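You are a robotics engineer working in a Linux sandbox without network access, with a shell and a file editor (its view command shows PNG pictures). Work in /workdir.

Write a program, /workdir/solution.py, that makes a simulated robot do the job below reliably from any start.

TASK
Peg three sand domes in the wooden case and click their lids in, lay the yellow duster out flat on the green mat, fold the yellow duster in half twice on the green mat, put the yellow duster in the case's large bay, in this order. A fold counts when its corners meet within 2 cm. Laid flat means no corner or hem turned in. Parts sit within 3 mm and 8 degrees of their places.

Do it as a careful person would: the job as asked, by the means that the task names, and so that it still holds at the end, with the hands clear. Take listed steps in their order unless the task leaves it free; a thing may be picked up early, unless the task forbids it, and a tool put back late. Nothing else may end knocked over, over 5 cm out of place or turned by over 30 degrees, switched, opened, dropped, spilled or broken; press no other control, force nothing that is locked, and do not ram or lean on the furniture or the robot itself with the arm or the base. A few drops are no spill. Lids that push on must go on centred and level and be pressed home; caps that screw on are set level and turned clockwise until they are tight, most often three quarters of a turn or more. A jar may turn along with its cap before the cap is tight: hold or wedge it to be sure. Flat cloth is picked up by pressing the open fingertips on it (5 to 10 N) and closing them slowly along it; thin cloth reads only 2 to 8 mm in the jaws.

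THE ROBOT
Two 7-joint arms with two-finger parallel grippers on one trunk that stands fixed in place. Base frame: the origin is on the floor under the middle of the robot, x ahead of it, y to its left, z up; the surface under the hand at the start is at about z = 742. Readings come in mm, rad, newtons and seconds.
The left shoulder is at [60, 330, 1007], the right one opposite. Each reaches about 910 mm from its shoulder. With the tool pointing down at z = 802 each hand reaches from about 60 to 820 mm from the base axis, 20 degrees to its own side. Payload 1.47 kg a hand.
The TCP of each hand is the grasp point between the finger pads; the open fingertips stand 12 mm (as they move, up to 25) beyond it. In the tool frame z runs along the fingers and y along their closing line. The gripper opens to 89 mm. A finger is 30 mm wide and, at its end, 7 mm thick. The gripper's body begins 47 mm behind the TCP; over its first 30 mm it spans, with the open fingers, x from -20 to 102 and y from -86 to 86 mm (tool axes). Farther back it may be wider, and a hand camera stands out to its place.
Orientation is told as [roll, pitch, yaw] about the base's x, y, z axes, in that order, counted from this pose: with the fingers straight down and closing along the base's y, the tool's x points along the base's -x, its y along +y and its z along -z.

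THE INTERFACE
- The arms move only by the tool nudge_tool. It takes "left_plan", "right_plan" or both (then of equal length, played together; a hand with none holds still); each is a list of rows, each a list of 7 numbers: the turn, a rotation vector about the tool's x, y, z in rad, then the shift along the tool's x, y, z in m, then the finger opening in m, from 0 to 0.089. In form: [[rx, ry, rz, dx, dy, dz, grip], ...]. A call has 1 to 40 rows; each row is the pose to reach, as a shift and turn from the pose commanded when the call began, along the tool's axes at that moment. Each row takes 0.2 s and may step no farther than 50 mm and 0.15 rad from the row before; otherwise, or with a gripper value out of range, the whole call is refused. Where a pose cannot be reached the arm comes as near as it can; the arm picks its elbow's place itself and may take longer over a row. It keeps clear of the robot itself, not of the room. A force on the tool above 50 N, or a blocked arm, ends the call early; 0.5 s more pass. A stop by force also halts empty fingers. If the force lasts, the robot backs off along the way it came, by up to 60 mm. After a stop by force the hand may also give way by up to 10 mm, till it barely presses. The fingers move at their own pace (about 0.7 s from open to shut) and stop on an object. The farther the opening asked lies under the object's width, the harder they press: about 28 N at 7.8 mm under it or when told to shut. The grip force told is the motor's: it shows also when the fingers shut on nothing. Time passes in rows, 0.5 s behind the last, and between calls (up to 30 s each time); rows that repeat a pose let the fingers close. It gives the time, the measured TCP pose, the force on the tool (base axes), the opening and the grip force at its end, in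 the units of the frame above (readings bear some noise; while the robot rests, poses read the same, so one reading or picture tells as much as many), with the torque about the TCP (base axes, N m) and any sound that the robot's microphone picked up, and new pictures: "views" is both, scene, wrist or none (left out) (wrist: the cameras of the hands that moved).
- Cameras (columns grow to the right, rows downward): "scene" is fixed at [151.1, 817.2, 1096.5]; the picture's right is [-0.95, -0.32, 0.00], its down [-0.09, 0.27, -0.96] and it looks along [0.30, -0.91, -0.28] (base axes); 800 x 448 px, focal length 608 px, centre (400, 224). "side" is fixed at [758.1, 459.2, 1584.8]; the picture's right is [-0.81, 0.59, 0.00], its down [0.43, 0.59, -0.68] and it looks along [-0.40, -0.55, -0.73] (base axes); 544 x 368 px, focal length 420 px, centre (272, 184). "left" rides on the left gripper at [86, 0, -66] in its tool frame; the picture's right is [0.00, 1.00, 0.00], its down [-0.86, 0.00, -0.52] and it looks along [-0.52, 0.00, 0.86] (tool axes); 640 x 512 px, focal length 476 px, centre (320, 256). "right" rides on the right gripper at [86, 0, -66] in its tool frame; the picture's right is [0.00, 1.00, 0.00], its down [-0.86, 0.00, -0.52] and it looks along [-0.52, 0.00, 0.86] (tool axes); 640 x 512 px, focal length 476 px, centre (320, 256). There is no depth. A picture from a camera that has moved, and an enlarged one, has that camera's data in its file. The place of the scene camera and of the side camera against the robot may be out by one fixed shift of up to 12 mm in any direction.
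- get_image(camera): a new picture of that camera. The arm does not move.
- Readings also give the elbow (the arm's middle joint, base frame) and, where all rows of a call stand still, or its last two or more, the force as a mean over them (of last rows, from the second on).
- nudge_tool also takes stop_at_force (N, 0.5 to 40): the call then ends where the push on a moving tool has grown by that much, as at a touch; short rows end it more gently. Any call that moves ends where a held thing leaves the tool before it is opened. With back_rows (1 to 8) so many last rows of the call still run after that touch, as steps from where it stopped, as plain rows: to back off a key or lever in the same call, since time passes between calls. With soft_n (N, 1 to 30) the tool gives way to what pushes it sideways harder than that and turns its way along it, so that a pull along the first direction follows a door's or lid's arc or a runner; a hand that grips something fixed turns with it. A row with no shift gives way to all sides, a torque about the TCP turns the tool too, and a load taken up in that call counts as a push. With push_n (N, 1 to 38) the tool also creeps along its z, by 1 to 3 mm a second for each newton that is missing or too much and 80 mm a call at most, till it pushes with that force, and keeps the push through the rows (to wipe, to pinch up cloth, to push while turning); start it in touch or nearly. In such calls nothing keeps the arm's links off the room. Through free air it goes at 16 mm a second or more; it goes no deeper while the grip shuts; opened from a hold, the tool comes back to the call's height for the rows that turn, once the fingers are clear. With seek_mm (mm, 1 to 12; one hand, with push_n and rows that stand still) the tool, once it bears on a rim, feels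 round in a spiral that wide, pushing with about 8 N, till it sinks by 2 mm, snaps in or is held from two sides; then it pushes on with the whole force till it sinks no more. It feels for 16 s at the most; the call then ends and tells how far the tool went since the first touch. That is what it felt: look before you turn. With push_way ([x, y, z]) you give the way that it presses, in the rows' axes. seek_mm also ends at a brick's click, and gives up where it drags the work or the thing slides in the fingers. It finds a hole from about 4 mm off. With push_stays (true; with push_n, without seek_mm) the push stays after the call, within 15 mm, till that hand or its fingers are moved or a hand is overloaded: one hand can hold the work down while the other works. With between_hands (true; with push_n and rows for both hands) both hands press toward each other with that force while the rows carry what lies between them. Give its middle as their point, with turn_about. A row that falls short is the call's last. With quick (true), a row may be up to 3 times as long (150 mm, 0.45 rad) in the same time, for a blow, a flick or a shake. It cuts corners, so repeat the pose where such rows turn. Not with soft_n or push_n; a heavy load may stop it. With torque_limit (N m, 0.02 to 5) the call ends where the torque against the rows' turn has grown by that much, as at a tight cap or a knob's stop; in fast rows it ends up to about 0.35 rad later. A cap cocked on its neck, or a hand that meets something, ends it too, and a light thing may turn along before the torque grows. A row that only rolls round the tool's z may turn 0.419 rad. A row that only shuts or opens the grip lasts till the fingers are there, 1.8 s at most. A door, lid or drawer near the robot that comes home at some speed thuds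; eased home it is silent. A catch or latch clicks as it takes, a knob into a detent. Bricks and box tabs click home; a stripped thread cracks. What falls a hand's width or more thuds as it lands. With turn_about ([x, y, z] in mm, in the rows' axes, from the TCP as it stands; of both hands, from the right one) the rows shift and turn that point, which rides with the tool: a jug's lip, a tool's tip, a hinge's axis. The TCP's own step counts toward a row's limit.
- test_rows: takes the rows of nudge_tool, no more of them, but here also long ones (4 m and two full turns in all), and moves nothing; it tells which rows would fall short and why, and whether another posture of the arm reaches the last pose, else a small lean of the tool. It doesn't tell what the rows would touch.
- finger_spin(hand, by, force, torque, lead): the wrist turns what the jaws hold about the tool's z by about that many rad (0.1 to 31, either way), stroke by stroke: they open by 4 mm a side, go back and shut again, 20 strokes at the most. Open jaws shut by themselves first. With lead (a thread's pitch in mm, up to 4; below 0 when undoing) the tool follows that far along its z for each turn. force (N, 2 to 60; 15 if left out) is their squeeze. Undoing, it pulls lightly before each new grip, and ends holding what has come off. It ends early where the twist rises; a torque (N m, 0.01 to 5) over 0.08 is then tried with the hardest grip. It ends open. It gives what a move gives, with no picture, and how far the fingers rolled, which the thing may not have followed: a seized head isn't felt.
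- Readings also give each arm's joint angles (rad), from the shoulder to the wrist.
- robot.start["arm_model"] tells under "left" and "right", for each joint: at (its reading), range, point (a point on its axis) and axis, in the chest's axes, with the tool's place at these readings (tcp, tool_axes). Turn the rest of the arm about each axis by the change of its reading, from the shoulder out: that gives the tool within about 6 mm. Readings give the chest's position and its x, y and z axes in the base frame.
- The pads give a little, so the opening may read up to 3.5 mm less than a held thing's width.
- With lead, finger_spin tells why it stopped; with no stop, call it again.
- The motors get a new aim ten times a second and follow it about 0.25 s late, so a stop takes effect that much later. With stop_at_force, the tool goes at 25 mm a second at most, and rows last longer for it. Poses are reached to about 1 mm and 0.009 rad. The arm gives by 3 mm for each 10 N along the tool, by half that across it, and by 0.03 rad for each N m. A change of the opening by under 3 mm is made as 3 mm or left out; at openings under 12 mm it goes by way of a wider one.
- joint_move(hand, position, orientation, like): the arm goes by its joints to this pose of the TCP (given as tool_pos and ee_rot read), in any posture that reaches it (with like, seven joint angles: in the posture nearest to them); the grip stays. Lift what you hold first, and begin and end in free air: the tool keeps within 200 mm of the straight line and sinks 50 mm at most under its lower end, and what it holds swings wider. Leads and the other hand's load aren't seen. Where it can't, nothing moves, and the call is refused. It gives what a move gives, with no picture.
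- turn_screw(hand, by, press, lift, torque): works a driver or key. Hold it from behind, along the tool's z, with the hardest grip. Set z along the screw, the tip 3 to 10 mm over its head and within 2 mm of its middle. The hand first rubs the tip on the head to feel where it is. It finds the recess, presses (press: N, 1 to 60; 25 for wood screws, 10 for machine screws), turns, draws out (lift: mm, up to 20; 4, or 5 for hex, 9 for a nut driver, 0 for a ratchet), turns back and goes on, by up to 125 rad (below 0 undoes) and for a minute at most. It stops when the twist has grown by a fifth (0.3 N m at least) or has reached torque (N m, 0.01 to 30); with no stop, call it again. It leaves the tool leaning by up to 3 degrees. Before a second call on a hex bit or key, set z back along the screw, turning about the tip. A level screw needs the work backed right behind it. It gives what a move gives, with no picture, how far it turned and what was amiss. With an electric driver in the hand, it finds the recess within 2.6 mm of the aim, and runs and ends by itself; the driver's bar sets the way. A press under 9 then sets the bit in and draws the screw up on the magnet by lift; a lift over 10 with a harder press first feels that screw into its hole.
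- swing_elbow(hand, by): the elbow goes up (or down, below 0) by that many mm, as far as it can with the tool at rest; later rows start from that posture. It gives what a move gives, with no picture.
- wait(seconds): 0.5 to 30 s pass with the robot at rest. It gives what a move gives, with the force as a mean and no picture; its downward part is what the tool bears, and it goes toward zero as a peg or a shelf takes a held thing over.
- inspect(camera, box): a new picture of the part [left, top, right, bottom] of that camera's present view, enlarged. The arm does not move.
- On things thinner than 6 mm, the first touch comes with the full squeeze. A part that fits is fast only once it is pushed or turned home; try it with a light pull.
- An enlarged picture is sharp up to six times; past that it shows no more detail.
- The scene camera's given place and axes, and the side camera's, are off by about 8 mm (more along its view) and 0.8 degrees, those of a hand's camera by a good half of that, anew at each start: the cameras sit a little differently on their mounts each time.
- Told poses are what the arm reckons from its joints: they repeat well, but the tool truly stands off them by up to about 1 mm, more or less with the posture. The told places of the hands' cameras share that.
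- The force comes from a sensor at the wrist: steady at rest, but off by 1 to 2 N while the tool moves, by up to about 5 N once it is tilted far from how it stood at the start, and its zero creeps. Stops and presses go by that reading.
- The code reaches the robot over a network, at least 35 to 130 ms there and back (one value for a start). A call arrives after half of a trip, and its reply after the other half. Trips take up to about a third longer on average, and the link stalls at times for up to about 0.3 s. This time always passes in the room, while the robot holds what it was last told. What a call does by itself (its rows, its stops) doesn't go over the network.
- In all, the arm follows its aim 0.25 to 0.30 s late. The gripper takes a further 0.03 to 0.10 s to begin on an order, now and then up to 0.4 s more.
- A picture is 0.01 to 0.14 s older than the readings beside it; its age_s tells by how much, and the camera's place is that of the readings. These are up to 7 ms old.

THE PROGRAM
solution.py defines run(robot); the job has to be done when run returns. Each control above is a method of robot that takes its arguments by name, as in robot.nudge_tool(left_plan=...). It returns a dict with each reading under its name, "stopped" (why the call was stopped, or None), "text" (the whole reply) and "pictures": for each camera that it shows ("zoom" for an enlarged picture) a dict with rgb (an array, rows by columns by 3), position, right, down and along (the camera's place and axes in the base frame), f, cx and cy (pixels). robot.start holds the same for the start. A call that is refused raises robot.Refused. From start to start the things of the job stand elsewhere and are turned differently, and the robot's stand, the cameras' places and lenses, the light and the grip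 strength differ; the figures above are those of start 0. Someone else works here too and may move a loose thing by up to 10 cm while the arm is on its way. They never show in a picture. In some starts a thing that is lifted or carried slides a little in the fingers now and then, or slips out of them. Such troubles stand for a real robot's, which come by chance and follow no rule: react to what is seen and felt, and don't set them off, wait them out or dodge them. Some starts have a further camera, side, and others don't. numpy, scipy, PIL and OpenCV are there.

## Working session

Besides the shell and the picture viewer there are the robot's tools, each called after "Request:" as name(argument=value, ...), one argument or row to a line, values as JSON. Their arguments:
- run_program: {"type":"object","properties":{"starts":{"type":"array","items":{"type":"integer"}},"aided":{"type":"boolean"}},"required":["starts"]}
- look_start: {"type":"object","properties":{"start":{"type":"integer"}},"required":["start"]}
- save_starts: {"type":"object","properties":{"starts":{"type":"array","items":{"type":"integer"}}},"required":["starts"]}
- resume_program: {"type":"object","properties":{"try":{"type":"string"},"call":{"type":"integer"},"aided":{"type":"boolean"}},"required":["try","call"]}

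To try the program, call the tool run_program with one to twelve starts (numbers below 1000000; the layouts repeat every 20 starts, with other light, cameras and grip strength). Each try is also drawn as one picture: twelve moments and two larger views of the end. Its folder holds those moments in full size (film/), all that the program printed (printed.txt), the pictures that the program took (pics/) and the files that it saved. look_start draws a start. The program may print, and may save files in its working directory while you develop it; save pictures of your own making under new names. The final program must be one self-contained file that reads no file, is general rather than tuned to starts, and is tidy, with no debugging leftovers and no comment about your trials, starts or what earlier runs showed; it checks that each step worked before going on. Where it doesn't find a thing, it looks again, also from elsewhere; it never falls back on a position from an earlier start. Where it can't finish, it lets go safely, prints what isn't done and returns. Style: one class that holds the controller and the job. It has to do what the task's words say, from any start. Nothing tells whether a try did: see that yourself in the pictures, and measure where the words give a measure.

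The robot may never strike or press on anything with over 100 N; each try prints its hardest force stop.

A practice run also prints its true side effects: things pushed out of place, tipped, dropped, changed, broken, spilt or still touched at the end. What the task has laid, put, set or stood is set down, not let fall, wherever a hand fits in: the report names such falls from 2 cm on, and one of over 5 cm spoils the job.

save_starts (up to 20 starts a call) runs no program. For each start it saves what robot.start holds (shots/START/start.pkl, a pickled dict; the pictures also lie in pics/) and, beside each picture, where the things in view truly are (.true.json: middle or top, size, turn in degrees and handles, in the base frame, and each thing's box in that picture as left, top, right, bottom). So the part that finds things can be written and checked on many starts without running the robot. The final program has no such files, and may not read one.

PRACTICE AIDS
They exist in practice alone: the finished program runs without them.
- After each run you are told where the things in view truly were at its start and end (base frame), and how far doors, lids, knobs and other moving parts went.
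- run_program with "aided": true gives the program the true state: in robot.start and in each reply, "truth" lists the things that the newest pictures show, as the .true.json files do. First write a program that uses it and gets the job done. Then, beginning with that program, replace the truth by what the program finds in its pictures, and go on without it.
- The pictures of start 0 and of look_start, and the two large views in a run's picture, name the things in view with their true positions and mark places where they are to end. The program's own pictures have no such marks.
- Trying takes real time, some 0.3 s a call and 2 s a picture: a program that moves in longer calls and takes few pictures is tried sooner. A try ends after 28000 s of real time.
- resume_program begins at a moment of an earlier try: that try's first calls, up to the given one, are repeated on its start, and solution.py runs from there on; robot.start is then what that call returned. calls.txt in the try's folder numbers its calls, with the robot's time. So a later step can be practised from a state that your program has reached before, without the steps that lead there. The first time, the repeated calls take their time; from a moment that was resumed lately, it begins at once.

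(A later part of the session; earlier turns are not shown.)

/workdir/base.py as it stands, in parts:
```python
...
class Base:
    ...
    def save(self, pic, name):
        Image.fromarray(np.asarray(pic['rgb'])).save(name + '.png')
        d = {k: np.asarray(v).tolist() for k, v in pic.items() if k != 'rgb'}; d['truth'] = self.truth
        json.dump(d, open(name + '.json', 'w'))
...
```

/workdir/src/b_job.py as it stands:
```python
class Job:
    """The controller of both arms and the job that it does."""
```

```bash
cd /workdir; cat src/x_full.py src/z_debug.py tools/build.sh; for s in 26 37 21; do echo == $s; awk '/first fold/{p=1} p' runs/021_start$s/log.txt | cut -c1-220; done
```

```text
    def gaps(self, tag, way):
        d = self.thing('yellow duster')
        if d:
            c = np.array(d['own_corners']); c = np.c_[c[:, :2] @ -way, c[:, :2] @ perp(-way), c[:, 2] - TABLE]
            c[:, :2] -= c[:, :2].mean(0)
            self.log('GAPS', tag, np.round(c).astype(int).tolist(), 'max %.0f' % norm(c[:, None] - c).max())

    def cloth_test(self):
        square = self.flatten()
        if square is None: return self.log('NOT FLAT')
        self.log('FLAT'); self.mode['force'] = 8
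        lay = self.first_fold(square)
        strip = self.show('fold1'); self.gaps('fold1', lay.drag)
        self.mode['film'] = True; self.mode['force'] = self.mode['force2']
        lay = self.second_fold(strip)
        quarter = self.show('fold2'); self.gaps('fold2', lay.drag)
        self.zoom('right', at(quarter.centre, TABLE), 110, 'zoom2')
        self.mode['force'] = 8
        self.stow(quarter, lay.drag)
        self.travel({'left': (*self.view_pose('left', at(self.case[:2] + [37, 0], TABLE), 400, -1.5 * np.pi), 89), 'right': self.rest_pose('right')}, 860)
        self.picture('left', 'bay'); self.gaps('bay', np.array([-1, 0]))

    def test(self):
        D = [[467,-279],[547,-329],[512,-210],[509,-168],[535,-333],[568,-235],[587,-358],[572,-232],[593,-212],[525,-189],[649,-226],[601,-155],[449,-225],[544,-340],[510,-151],[564,-160],[577,-243],[635,-268],[659,-152],[475,-291]]
        k = int(norm(np.array(D) - self.thing('yellow duster')['centre'][:2]).argmin())
        self.mode = dict(parts=12, film=False, rounds=12, b1=4, b2=3, inset=24, stow=40, out=4, cant=0.08, anchored=True, force=8, force2=8, tuck=5,
                         ridge=('across', 'along', 'diag')[k % 3], opening=40, least2=1.8, open2=40)
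        self.mode.update([{}, dict(force2=14, stow=30), dict(open2=56, anchored=False), dict(force2=14, open2=56, stow=30, anchored=False)][k % 4])
        self.log('LAYOUT', k, self.mode)
        self.survey()
        self.look_over()
        self.cloth_test()
        self.travel({h: self.rest_pose(h) for h in HANDS}, 860)


def run(robot):
    import traceback, io, contextlib
    job = Job(robot)
    with open('log.txt', 'w') as f, contextlib.redirect_stdout(f):
        try:
            job.test()
        except Exception:
            print(traceback.format_exc())
    print('real %.0f' % (time.time() - job.t0), job.pegged, job.lidded)
    def log(self, *a):
        print('%6.1f' % self.reply['t'], *a, flush=True)
    def notes(self):
        return [l[:100] for l in self.reply['text'].split('\n') if not l.startswith(('hardest', 'left_', 'right_', 'chest', 't:', 'truth', 'stops so', 'hardest', 'left joints', 'right joints', 'stopped in'))]
    def say(self, tag, hands):
        self.log(tag, ' | '.join('%s %s o%s F%s w%s ff%s' % (h[0], self.read(h, 'tool_pos').tolist(), np.round(self.attitude[h], 2).tolist(), self.read(h, 'wrist_force').tolist(), self.read(h, 'width'), self.read(h, 'finger_force')) for h in hands), *self.notes())
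    def watch(self):
        r = self.reply
        with open('track.txt', 'a') as f:
            f.write(json.dumps({k: (np.asarray(v).tolist() if k != 'text' else [l for l in v.split('\n') if not l.startswith(('left_', 'right_', 'chest', 't:', 'truth'))]) for k, v in r.items() if k not in ('pictures', 'truth')}) + '\n')
        if r['stopped'] and 'as much as was asked' not in r['stopped']: self.log('STOPPED', r['stopped'], self.notes())
    def keep(self, pic, name):
        self.shots += 1
        name = 'p%02d_%s' % (self.shots, name)
        Image.fromarray(np.asarray(pic['rgb'])).save(name + '.png')
        d = {k: np.asarray(v).tolist() for k, v in pic.items() if k not in ('rgb', 'soft')}; d['truth'] = self.truth; d['t'] = self.reply['t']
        if name.endswith('_right'): self.log('PIC', name)
        json.dump(d, open(name + '.json', 'w'))
    def thing(self, name):
        found = [t for t in self.truth or [] if t['name'] == name]
        return found[0] if found else None
    def cloth_truth(self):
        d = self.thing('yellow duster')
        if d:
            c = np.array(d['own_corners'])
            self.log('  TRUE corners', np.round(c).astype(int).tolist(), 'open', d['lies_open'], 'top', d['top_z'], 'dist', [int(norm(c[i] - c[j])) for i, j in ((0, 1), (1, 2), (2, 3), (3, 0), (0, 2), (1, 3))])


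    def tell(self, tag, part):
        near = [t for t in self.truth or [] if t['name'].endswith(part.solid.kind)]
        t = min(near, key=lambda t: norm(t['centre'] - part.centre)) if near else None
        self.log(tag, part.solid.kind, np.round(part.centre, 1), 'tilt %.1f az %.2f match %.2f score %.0f' % (np.degrees(part.tilt), bearing(part.axis), part.match, part.score), 'true %s %s' % (t['centre'], t['tilt']) if t and tag[:3] in ('top', 'bot') else '')

    def show(self, name):
        shape = self.find_duster(name); q = self.square_of(shape)
        self.log('SHAPE', name, 'area', round(shape.area), q and ('sides', np.round(q.sides).tolist(), 'wavy', round(q.wavy), 'blunt', np.round(q.blunt).tolist(), 'skew', round(q.skew)))
        return q
#!/bin/bash
# build.sh experiment-file
cd /workdir/src; cat a_head.py a_solid.py b_job.py b_motion.py c_vision.py c_fit.py $(ls d_*.py 2>/dev/null) e_cloth.py z_debug.py $1 > ../solution.py; python3 -c "import ast;ast.parse(open('/workdir/solution.py').read())"
== 26
 313.3 first fold [ 480. -215.] 2.7 [2.23 5.55 5.83]
 313.3 plan cost 1.36 gap 120
 320.5 press l [493.8, -193.5, 767.6] o[-1.55, 0.0, -0.01] F[-0.7, 0.9, 8.0] w40.0 ff1.0 | r [499.5, -486.0, 766.2] o[-4.69, 0.0, -0.0] F[-1.9, 0.5, 9.7] w40.4 ff1.9
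 324.0 shut l [493.4, -192.4, 768.4] o[-1.55, 0.0, -0.0] F[1.1, -0.6, 2.2] w2.4 ff27.6 | r [498.4, -485.9, 767.7] o[-4.68, 0.0, 0.0] F[0.2, 0.1, 0.3] w2.4 ff27.7
 325.0 lifted l [493.5, -192.7, 792.1] o[-1.55, 0.0, -0.0] F[0.4, -0.3, 0.0] w2.4 ff28.8 | r [498.4, -485.7, 792.7] o[-4.68, 0.0, 0.0] F[-0.3, 0.2, 0.4] w2.4 ff27.5
 328.8 up l [277.8, -301.8, 937.2] o[-0.44, -0.45, -0.85] F[0.3, 0.3, -0.7] w2.4 ff28.0 | r [532.8, -444.1, 944.2] o[-3.58, 0.0, 0.0] F[-0.1, 0.3, 0.0] w2.4 ff27.5
 332.5 laid l [353.1, -138.7, 778.3] o[-0.44, -0.25, -0.55] F[0.2, -0.1, -0.5] w2.4 ff27.8 | r [613.5, -277.7, 779.8] o[-3.58, -0.0, -0.01] F[-0.1, 0.1, 0.1] w2.4 ff27.9
 339.7 PIC p21_fold1_right
 339.7   TRUE corners [[571, -414, 743], [579, -403, 743], [277, -273, 747], [274, -270, 759]] open 0.51 top 759.0 dist [13, 328, 12, 330, 326, 333]
 339.7 SHAPE fold1 area 52662 ('sides', [336.0, 160.0, 335.0, 155.0], 'wavy', 5, 'blunt', [4.0, 7.0, 1.0, 3.0], 'skew', 1)
 339.7 GAPS fold1 [[5, 163, 1], [-9, 166, 1], [3, -163, 5], [1, -167, 17]] max 333
 339.7 plan cost 0.75 gap 38
 345.7 press l [481.9, -224.8, 767.4] o[-2.0, -0.06, -0.14] F[0.6, 0.8, 6.4] w56.9 ff1.6 | r [432.9, -326.9, 766.2] o[-5.15, 0.06, 0.13] F[-2.1, -0.1, 10.3] w56.9 ff2.4
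 354.8 shut l [480.8, -225.5, 771.7] o[-2.0, -0.06, -0.14] F[0.3, -0.9, 4.2] w7.6 ff8.5 | r [431.7, -326.6, 771.5] o[-5.15, 0.06, 0.14] F[0.4, 1.2, 0.4] w6.5 ff5.0
 357.6 shut l [480.7, -225.5, 773.0] o[-2.0, -0.06, -0.14] F[0.3, -0.6, 1.2] w3.6 ff28.2 | r [431.4, -327.2, 771.4] o[-5.15, 0.06, 0.14] F[0.0, 1.2, 0.3] w4.3 ff27.9
 358.6 lifted l [478.7, -224.4, 792.0] o[-2.0, -0.07, -0.13] F[-0.3, -1.0, -0.5] w3.6 ff27.7 | r [431.1, -327.5, 796.5] o[-5.15, 0.06, 0.14] F[0.4, 0.9, 0.1] w4.3 ff27.9
 361.1 up l [585.2, -225.7, 947.8] o[-1.83, 0.15, -0.35] F[0.2, -2.1, -1.3] w3.6 ff27.8 | r [560.6, -339.6, 944.6] o[-4.97, 0.04, 0.15] F[0.1, 2.3, 0.4] w4.3 ff28.2
 362.3 PIC p23_hang_right
 362.3   TRUE corners [[567, -368, 789], [578, -341, 767], [557, -338, 770], [537, -335, 773]] open 0.09 top 940.0 dist [36, 21, 20, 47, 36, 41]
 365.3 laid l [414.4, -186.5, 785.3] o[-1.83, -0.04, -0.15] F[0.5, -0.6, -0.3] w3.6 ff28.1 | r [386.3, -295.3, 784.6] o[-4.97, 0.04, 0.15] F[0.3, 0.5, 0.7] w4.3 ff27.9
 372.0 PIC p24_fold2_right
 372.0   TRUE corners [[494, -361, 743], [523, -340, 743], [512, -340, 743], [498, -343, 743]] open 0.28 top 767.0 dist [35, 11, 14, 18, 27, 25]
 372.0 SHAPE fold2 area 28639 ('sides', [181.0, 180.0, 172.0, 154.0], 'wavy', 18, 'blunt', [3.0, 23.0, 9.0, 2.0], 'skew', 6)
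 372.0 GAPS fold2 [[-9, -18, 1], [14, 10, 1], [4, 7, 1], [-9, 1, 1]] max 36
 372.0 PIC p25_zoom2_right
 372.0 plan cost 0.99 gap 23
 377.7 press l [403.2, -181.6, 769.4] o[-1.9, 0.02, -0.16] F[-1.2, 2.7, 7.6] w40.4 ff1.9 | r [370.8, -281.8, 767.8] o[-5.04, 0.09, 0.02] F[-1.6, -0.7, 7.5] w40.8 ff0.9
 386.6 shut l [402.3, -183.6, 771.4] o[-1.89, 0.03, -0.17] F[-0.1, -2.0, 2.3] w7.2 ff3.2 | r [370.1, -281.2, 771.5] o[-5.04, 0.09, 0.02] F[0.4, 1.3, 1.1] w6.5 ff4.2
 392.7 shut l [402.4, -183.4, 771.4] o[-1.89, 0.03, -0.17] F[-0.2, -1.6, 2.3] w7.2 ff2.9 | r [369.9, -281.0, 771.1] o[-5.04, 0.09, 0.02] F[0.4, 0.4, 1.9] w6.5 ff4.4
 398.9 shut l [402.5, -183.3, 771.3] o[-1.89, 0.03, -0.17] F[-0.2, -1.6, 2.2] w7.2 ff3.1 | r [370.5, -281.2, 771.4] o[-5.04, 0.09, 0.02] F[-0.1, 0.6, 1.5] w6.8 ff2.9
 400.4 lifted l [402.8, -181.8, 794.0] o[-1.89, 0.02, -0.17] F[0.3, -0.1, -0.8] w4.0 ff26.9 | r [370.4, -281.4, 795.8] o[-5.04, 0.09, 0.02] F[0.0, 0.3, 0.2] w4.3 ff28.1
 403.9 up l [570.2, 53.6, 990.7] o[-1.58, 0.0, -0.15] F[0.4, -0.2, -0.9] w4.0 ff26.9 | r [570.0, -51.9, 990.3] o[-4.72, -0.0, 0.15] F[-0.3, 0.2, 0.0] w4.3 ff27.7
 405.3 PIC p27_hang_right
 405.3   TRUE corners [[581, -79, 780], [599, -47, 765], [581, -61, 764], [555, -58, 766]] open 0.08 top 933.0 dist [39, 22, 26, 36, 24, 45]
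 408.6 laid l [424.7, 54.0, 791.0] o[-1.58, 0.0, -0.15] F[0.6, -0.3, -0.3] w4.0 ff27.1 | r [424.5, -52.5, 790.5] o[-4.72, -0.0, 0.15] F[-0.3, 0.1, -0.1] w4.3 ff27.8
 417.3 GAPS bay [[-3, -15, 7], [14, 17, 10], [0, 1, 7], [-10, -2, 7]] max 36
== 37
 274.6 first fold [ 526. -172.] 2.7 [2.01 5.46 5.47]
 274.6 plan cost 1.17 gap 130
 281.7 press l [485.2, -153.6, 768.2] o[-1.58, 0.0, -0.01] F[-1.3, 1.8, 8.6] w40.0 ff0.2 | r [486.3, -450.4, 767.6] o[-4.71, -0.0, -0.0] F[-2.0, 0.9, 9.5] w40.7 ff1.4
 285.6 shut l [483.9, -153.0, 769.1] o[-1.57, 0.01, -0.01] F[0.7, -0.2, 2.9] w2.3 ff20.8 | r [485.1, -450.7, 769.0] o[-4.71, -0.0, 0.0] F[0.4, 0.0, 0.3] w2.3 ff21.1
 286.8 lifted l [483.9, -153.0, 793.7] o[-1.57, 0.01, -0.01] F[-0.2, -0.3, 0.3] w2.3 ff20.8 | r [484.8, -450.4, 794.0] o[-4.71, -0.0, 0.0] F[-0.1, 0.0, 0.2] w2.3 ff20.9
 291.4 up l [322.4, -259.6, 939.6] o[-0.44, -0.45, -0.9] F[0.0, -0.4, 0.8] w2.3 ff20.7 | r [579.8, -404.7, 946.2] o[-3.58, 0.0, 0.0] F[0.1, 0.0, -0.3] w2.3 ff20.9
 295.3 laid l [398.0, -96.9, 779.8] o[-0.44, -0.3, -0.5] F[-0.3, -0.2, 0.7] w2.3 ff20.3 | r [660.3, -235.8, 780.3] o[-3.58, 0.0, 0.0] F[0.3, 0.6, 1.3] w2.3 ff21.2
 303.1 PIC p20_fold1_right
 303.1   TRUE corners [[619, -374, 752], [619, -364, 743], [317, -228, 743], [321, -226, 745]] open 0.51 top 755.0 dist [13, 331, 4, 332, 335, 328]
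 303.1 SHAPE fold1 area 53325 ('sides', [340.0, 158.0, 339.0, 157.0], 'wavy', 3, 'blunt', [3.0, 3.0, 1.0, 1.0], 'skew', 7)
 303.1 GAPS fold1 [[5, 168, 10], [-4, 164, 1], [2, -167, 1], [-2, -165, 3]] max 336
 303.1 plan cost 0.72 gap 38
 308.9 press l [528.8, -180.5, 770.4] o[-2.0, -0.06, -0.14] F[-0.8, 2.3, 12.0] w40.5 ff1.7 | r [482.1, -283.2, 769.5] o[-5.15, 0.07, 0.14] F[-2.4, -0.8, 14.4] w41.2 ff2.2
 313.2 shut l [527.4, -182.3, 771.2] o[-2.0, -0.06, -0.14] F[-1.5, -0.3, 8.5] w2.1 ff21.0 | r [481.5, -282.1, 770.8] o[-5.14, 0.07, 0.13] F[0.7, 0.1, 5.0] w3.2 ff20.9
 314.2 short left 8.5 0.009 []
 314.2 lifted l [526.0, -180.8, 788.0] o[-2.0, -0.07, -0.14] F[-1.4, -1.9, 0.7] w2.1 ff21.9 | r [480.1, -281.9, 792.7] o[-5.14, 0.07, 0.14] F[1.1, 1.6, -0.1] w3.2 ff20.8
 316.5 up l [586.5, -186.2, 946.4] o[-1.83, 0.1, -0.25] F[-0.5, -1.1, 0.2] w2.1 ff21.1 | r [563.2, -295.9, 944.3] o[-4.98, 0.03, 0.14] F[0.5, 1.4, 0.2] w3.2 ff20.7
 317.7 PIC p22_hang_right
 317.7   TRUE corners [[564, -320, 777], [562, -307, 766], [549, -322, 763], [540, -317, 780]] open 0.09 top 935.0 dist [17, 20, 19, 24, 20, 27]
 320.6 laid l [413.4, -143.5, 785.7] o[-1.83, -0.04, -0.15] F[-0.4, -0.8, 0.7] w2.1 ff21.3 | r [385.7, -250.3, 785.0] o[-4.97, 0.04, 0.15] F[0.7, 0.9, 0.1] w3.2 ff20.8
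 329.1 PIC p23_fold2_right
 329.1   TRUE corners [[514, -314, 750], [528, -302, 743], [520, -314, 743], [493, -308, 743]] open 0.27 top 770.0 dist [19, 14, 27, 22, 9, 35]
 329.1 SHAPE fold2 area 27961 ('sides', [184.0, 161.0, 171.0, 156.0], 'wavy', 7, 'blunt', [2.0, 9.0, 5.0, 5.0], 'skew', 2)
 329.1 GAPS fold2 [[1, -4, 8], [12, 11, 1], [7, -3, 1], [-20, -4, 1]] max 36
 329.1 PIC p24_zoom2_right
 329.1 plan cost 1.05 gap 21
 336.0 press l [401.3, -140.9, 770.4] o[-1.89, 0.05, -0.12] F[-1.9, 2.1, 8.5] w29.9 ff1.5 | r [368.5, -243.0, 769.7] o[-5.04, 0.1, 0.02] F[-0.5, -1.6, 6.9] w30.4 ff1.0
 343.4 shut l [410.7, -144.2, 773.2] o[-1.89, 0.05, -0.12] F[-0.4, -0.1, 3.0] w7.1 ff4.4 | r [374.9, -245.5, 773.1] o[-5.04, 0.09, 0.02] F[0.1, -0.1, 0.2] w2.3 ff20.7
 349.4 shut l [410.2, -143.8, 772.0] o[-1.89, 0.05, -0.12] F[0.0, 0.7, 2.9] w3.7 ff6.0
 350.8 shut l [409.9, -143.7, 771.9] o[-1.89, 0.05, -0.12] F[0.2, 0.4, 1.9] w2.1 ff14.3
 351.8 lifted l [409.2, -143.0, 796.0] o[-1.89, 0.05, -0.12] F[-0.4, 0.0, 0.2] w1.6 ff13.8 | r [375.4, -244.8, 798.1] o[-5.04, 0.09, 0.02] F[0.3, 0.1, -0.1] w2.3 ff21.3
 351.8 MISS ['left', 'right']
 358.6 press l [403.9, -141.6, 769.8] o[-1.89, 0.04, -0.12] F[-2.7, 2.9, 7.8] w38.9 ff1.7 | r [370.5, -243.8, 768.8] o[-5.04, 0.09, 0.02] F[-1.4, -1.2, 7.0] w38.9 ff1.3
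 366.3 shut l [416.1, -145.5, 771.8] o[-1.89, 0.04, -0.12] F[-0.1, 0.1, 1.9] w4.8 ff2.1 | r [382.4, -247.8, 773.3] o[-5.03, 0.09, 0.02] F[0.2, 0.3, 1.9] w6.4 ff3.1
 368.0 shut l [416.3, -145.5, 771.9] o[-1.89, 0.04, -0.12] F[0.5, 0.1, 2.8] w1.6 ff19.5 | r [382.0, -247.4, 773.3] o[-5.03, 0.09, 0.02] F[0.1, 0.0, 0.2] w2.3 ff18.5
 369.0 lifted l [415.3, -146.1, 796.7] o[-1.89, 0.04, -0.12] F[-0.1, -0.5, 0.3] w1.6 ff19.9 | r [381.7, -247.5, 797.5] o[-5.03, 0.09, 0.02] F[0.2, -0.1, 0.1] w2.3 ff18.5
 369.0 MISS ['left', 'right']
 375.8 press l [408.3, -143.1, 769.5] o[-1.89, 0.04, -0.12] F[-1.2, 3.9, 8.9] w46.7 ff1.8 | r [374.4, -244.7, 768.1] o[-5.03, 0.09, 0.02] F[-1.4, 0.7, 7.0] w47.1 ff1.0
 383.8 shut l [424.0, -148.5, 772.3] o[-1.89, 0.04, -0.12] F[-0.2, 0.4, 3.3] w3.7 ff21.4 | r [389.7, -250.5, 772.8] o[-5.03, 0.09, 0.03] F[0.0, 0.1, 0.9] w6.9 ff2.4
 389.8 shut r [389.7, -250.5, 772.8] o[-5.03, 0.09, 0.03] F[0.0, 0.3, 0.8] w6.9 ff1.7
 396.4 shut r [389.7, -250.4, 773.1] o[-5.03, 0.09, 0.03] F[0.1, 0.4, 0.6] w3.7 ff21.3
 397.5 lifted l [423.9, -148.6, 796.5] o[-1.89, 0.04, -0.12] F[-0.4, 0.6, 0.2] w3.2 ff21.2 | r [389.3, -250.2, 797.6] o[-5.03, 0.09, 0.03] F[0.2, -0.3, -0.3] w3.7 ff21.0
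 401.5 up l [621.8, 107.0, 990.3] o[-1.56, -0.0, -0.15] F[-0.2, 0.1, 0.2] w3.2 ff20.8 | r [623.1, -1.7, 988.3] o[-4.71, 0.0, 0.15] F[0.0, -0.1, 0.1] w3.7 ff20.2
 402.9 PIC p26_hang_right
 402.9   TRUE corners [[630, -42, 774], [634, 1, 749], [619, -51, 771], [622, -32, 780]] open 0.07 top 929.0 dist [49, 58, 21, 14, 14, 46]
 406.2 laid l [475.5, 106.9, 791.9] o[-1.56, -0.0, -0.15] F[-0.3, 0.3, 1.0] w3.2 ff20.9 | r [475.5, -4.4, 792.0] o[-4.7, -0.0, 0.15] F[0.2, 0.2, 0.1] w3.7 ff20.7
 414.9 GAPS bay [[5, -14, 12], [25, 34, 7], [4, -16, 7], [-35, -4, 7]] max 72
== 21
 180.3 first fold [ 475. -202.] 2.5 [1.6  1.9  1.96]
 180.3 plan cost 0.88 gap 9
 187.4 press l [521.6, -141.2, 768.1] o[-4.7, 0.0, 0.0] F[-1.3, 1.8, 8.0] w39.9 ff0.8 | r [527.8, -437.5, 767.8] o[-4.7, 0.0, -0.0] F[-2.3, 0.0, 9.5] w40.9 ff1.5
 191.2 shut l [520.7, -140.5, 768.7] o[-4.69, 0.0, -0.0] F[0.1, 0.0, 2.4] w2.3 ff25.4 | r [526.6, -437.2, 769.4] o[-4.69, 0.0, -0.0] F[0.2, 0.1, -0.1] w2.3 ff27.8
 192.4 lifted l [520.7, -140.0, 792.8] o[-4.69, 0.0, -0.0] F[0.1, -0.1, -0.2] w2.3 ff24.9 | r [526.5, -437.6, 794.8] o[-4.69, 0.0, -0.0] F[0.3, 0.0, 0.0] w2.3 ff27.8
 195.4 up l [244.4, -263.8, 943.0] o[-3.79, 0.0, 0.01] F[-0.2, 0.1, -0.5] w2.3 ff25.4 | r [482.1, -439.6, 944.9] o[-3.78, 0.0, 0.0] F[0.1, 0.0, -0.2] w2.3 ff27.8
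 199.7 laid l [355.1, -113.7, 780.5] o[-3.78, 0.0, 0.0] F[-0.2, 0.5, 1.4] w2.3 ff25.6 | r [593.7, -292.6, 780.8] o[-3.78, 0.0, 0.0] F[0.1, 0.2, 0.8] w2.3 ff27.7
 207.7 PIC p17_fold1_right
 207.7   TRUE corners [[531, -415, 747], [522, -412, 743], [267, -205, 743], [259, -217, 743]] open 0.51 top 758.0 dist [10, 328, 14, 336, 337, 327]
 207.7 SHAPE fold1 area 52748 ('sides', [338.0, 158.0, 338.0, 155.0], 'wavy', 4, 'blunt', [5.0, 4.0, 2.0, 1.0], 'skew', 4)
 207.7 GAPS fold1 [[1, 171, 5], [4, 162, 1], [-9, -167, 1], [5, -166, 1]] max 337
 207.7 plan cost 0.73 gap 37
 213.3 press l [476.1, -211.9, 769.6] o[-2.19, -0.08, -0.12] F[-0.8, 3.6, 14.2] w40.3 ff2.6 | r [411.1, -302.5, 769.7] o[-5.33, 0.09, 0.13] F[-2.4, 0.6, 14.6] w40.9 ff2.2
 217.3 shut l [475.5, -213.2, 771.3] o[-2.19, -0.08, -0.13] F[-0.2, 0.5, 9.0] w6.9 ff21.8 | r [408.2, -302.9, 771.3] o[-5.32, 0.08, 0.12] F[0.8, 0.3, 0.8] w2.3 ff22.4
 219.6 short left 7.7 0.007 []
 219.6 lifted l [473.8, -210.2, 789.4] o[-2.19, -0.08, -0.13] F[-0.7, -1.2, -0.2] w2.6 ff27.9 | r [408.6, -302.0, 796.2] o[-5.32, 0.08, 0.12] F[1.0, 1.2, 0.1] w2.3 ff22.0
 222.1 up l [585.8, -189.3, 944.8] o[-1.82, 0.1, -0.25] F[-0.6, -1.9, -0.6] w2.6 ff27.6 | r [561.3, -300.6, 944.3] o[-4.96, 0.04, 0.15] F[0.3, 1.3, 0.3] w2.3 ff22.5
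 223.3 PIC p19_hang_right
 223.3   TRUE corners [[567, -311, 766], [561, -284, 751], [556, -264, 751], [562, -292, 769]] open 0.09 top 936.0 dist [31, 20, 33, 19, 50, 19]
 226.2 laid l [414.0, -146.4, 786.8] o[-1.82, -0.04, -0.14] F[0.0, -0.4, 0.2] w2.6 ff27.5 | r [385.9, -254.8, 784.6] o[-4.96, 0.04, 0.15] F[0.2, 0.1, 0.3] w2.3 ff22.6
 233.8 PIC p20_fold2_right
 233.8   TRUE corners [[516, -310, 743], [553, -274, 743], [544, -251, 743], [507, -275, 743]] open 0.3 top 775.0 dist [51, 24, 44, 36, 65, 46]
 233.8 SHAPE fold2 area 30583 ('sides', [193.0, 192.0, 176.0, 156.0], 'wavy', 26, 'blunt', [1.0, 33.0, 18.0, 4.0], 'skew', 7)
 233.8 GAPS fold2 [[-6, -35, 1], [21, 9, 1], [7, 29, 1], [-23, -3, 1]] max 65
 233.8 PIC p21_zoom2_right
 233.8 plan cost 0.94 gap 25
 239.6 press l [389.1, -145.4, 770.5] o[-1.72, 0.06, -0.16] F[-1.0, 1.8, 7.8] w30.0 ff0.6 | r [373.7, -251.0, 769.3] o[-4.86, 0.09, 0.04] F[-0.7, -1.0, 7.8] w30.0 ff0.4
 243.4 shut l [396.7, -147.6, 772.3] o[-1.72, 0.05, -0.16] F[-0.8, -3.0, 2.0] w2.6 ff19.6 | r [381.7, -252.5, 772.8] o[-4.86, 0.08, 0.04] F[0.5, 2.7, 0.5] w11.2 ff28.3
 244.3 lifted l [396.0, -146.8, 795.8] o[-1.72, 0.05, -0.16] F[-0.1, -2.9, 0.0] w2.3 ff19.9 | r [381.4, -252.2, 796.8] o[-4.86, 0.08, 0.04] F[0.6, 3.2, 0.0] w11.2 ff27.6
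 244.3 MISS ['left']
 250.9 press l [390.3, -145.8, 770.3] o[-1.72, 0.05, -0.16] F[-1.8, 2.9, 9.0] w38.9 ff0.7
 253.9 shut l [403.1, -147.8, 772.0] o[-1.72, 0.05, -0.16] F[-0.9, -0.9, 2.4] w2.6 ff22.3
 254.9 lifted l [402.8, -147.4, 796.7] o[-1.72, 0.05, -0.16] F[-0.1, -0.4, -0.3] w2.6 ff21.2
 254.9 MISS ['left']
 261.4 press l [395.4, -145.7, 769.4] o[-1.72, 0.06, -0.15] F[-1.6, 4.0, 7.7] w46.9 ff1.7
 264.6 shut l [411.4, -148.4, 771.7] o[-1.72, 0.05, -0.15] F[-0.6, -0.8, 2.0] w3.3 ff19.0
 265.7 lifted l [411.5, -148.2, 796.1] o[-1.72, 0.05, -0.15] F[0.0, -0.5, -0.3] w3.3 ff19.2
 269.1 up l [520.5, 105.0, 989.5] o[-1.43, 0.0, -0.15] F[0.0, -0.7, -0.5] w3.3 ff19.4 | r [519.1, -5.6, 991.0] o[-4.57, -0.0, 0.15] F[0.6, 0.9, 0.0] w6.9 ff18.3
 270.5 PIC p23_hang_right
 270.5   TRUE corners [[516, -27, 765], [506, 108, 749], [493, 145, 749], [527, 1, 778]] open 0.12 top 936.0 dist [136, 39, 150, 32, 174, 112]
 273.4 laid l [374.4, 104.0, 791.2] o[-1.43, 0.0, -0.15] F[0.1, 0.0, 0.1] w3.3 ff19.5 | r [375.5, -6.0, 790.8] o[-4.57, -0.0, 0.15] F[0.5, 0.6, 0.4] w6.9 ff18.0
 282.1 GAPS bay [[2, -68, 7], [19, 46, 7], [-18, 90, 7], [-2, -69, 8]] max 160
```

```bash
cd /workdir; cat tools/montage.py; for s in 26 37 21 33 34 35; do ls runs/021_start$s/p*_{fold1,fold2,zoom2,hang,bay}*.png | tr '\n' ' '; echo; done; python3 - <<'E'
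from PIL import Image
import glob
rows=[]
for s in (26,37,21):
    fs=sorted(glob.glob(f'/workdir/runs/021_start{s}/p*.png'))
    fs=[f for f in fs if any(k in f for k in ('fold1','fold2','zoom2','bay'))]
    rows.append(fs)
W,H=480,384
im=Image.new('RGB',(W*4,H*3))
for j,r in enumerate(rows):
    for i,f in enumerate(r[-4:]):
        im.paste(Image.open(f).resize((W,H)),(i*W,j*H))
im.save('/workdir/tmp/a.png')
E
```

```text
import sys
from PIL import Image, ImageDraw
def montage(files, out, cols=4, w=400, labels=None):
    ims=[Image.open(f).convert('RGB') if isinstance(f,str) else f for f in files]
    ims=[im.resize((w,int(im.height*w/im.width)),Image.LANCZOS) for im in ims]
    h=max(i.height for i in ims)
    rows=(len(ims)+cols-1)//cols
    M=Image.new('RGB',(cols*w,rows*h))
    d=ImageDraw.Draw(M)
    for k,im in enumerate(ims):
        M.paste(im,((k%cols)*w,(k//cols)*h))
        lab=labels[k] if labels else (files[k] if isinstance(files[k],str) else str(k))
        d.text(((k%cols)*w+3,(k//cols)*h+3),lab[-40:],fill=(255,0,255))
    M.save(out)
if __name__=='__main__':
    montage(sys.argv[4:],sys.argv[1],int(sys.argv[2]),int(sys.argv[3]))
runs/021_start26/p21_fold1_right.png runs/021_start26/p22_hang_left.png runs/021_start26/p23_hang_right.png runs/021_start26/p24_fold2_right.png runs/021_start26/p25_zoom2_right.png runs/021_start26/p26_hang_left.png runs/021_start26/p27_hang_right.png runs/021_start26/p28_bay_left.png 
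runs/021_start37/p20_fold1_right.png runs/021_start37/p21_hang_left.png runs/021_start37/p22_hang_right.png runs/021_start37/p23_fold2_right.png runs/021_start37/p24_zoom2_right.png runs/021_start37/p25_hang_left.png runs/021_start37/p26_hang_right.png runs/021_start37/p27_bay_left.png 
runs/021_start21/p17_fold1_right.png runs/021_start21/p18_hang_left.png runs/021_start21/p19_hang_right.png runs/021_start21/p20_fold2_right.png runs/021_start21/p21_zoom2_right.png runs/021_start21/p22_hang_left.png runs/021_start21/p23_hang_right.png runs/021_start21/p24_bay_left.png 
runs/021_start33/p15_fold1_right.png runs/021_start33/p16_hang_left.png runs/021_start33/p17_hang_right.png runs/021_start33/p18_fold2_right.png runs/021_start33/p19_zoom2_right.png runs/021_start33/p20_hang_left.png runs/021_start33/p21_hang_right.png runs/021_start33/p22_bay_left.png 
runs/021_start34/p16_fold1_right.png runs/021_start34/p17_hang_left.png runs/021_start34/p18_hang_right.png runs/021_start34/p19_fold2_right.png runs/021_start34/p20_zoom2_right.png runs/021_start34/p21_hang_left.png runs/021_start34/p22_hang_right.png runs/021_start34/p23_bay_left.png 
runs/021_start35/p19_fold1_right.png runs/021_start35/p20_hang_left.png runs/021_start35/p21_hang_right.png runs/021_start35/p22_fold2_right.png runs/021_start35/p23_zoom2_right.png runs/021_start35/p24_hang_left.png runs/021_start35/p25_hang_right.png runs/021_start35/p26_bay_left.png 
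```

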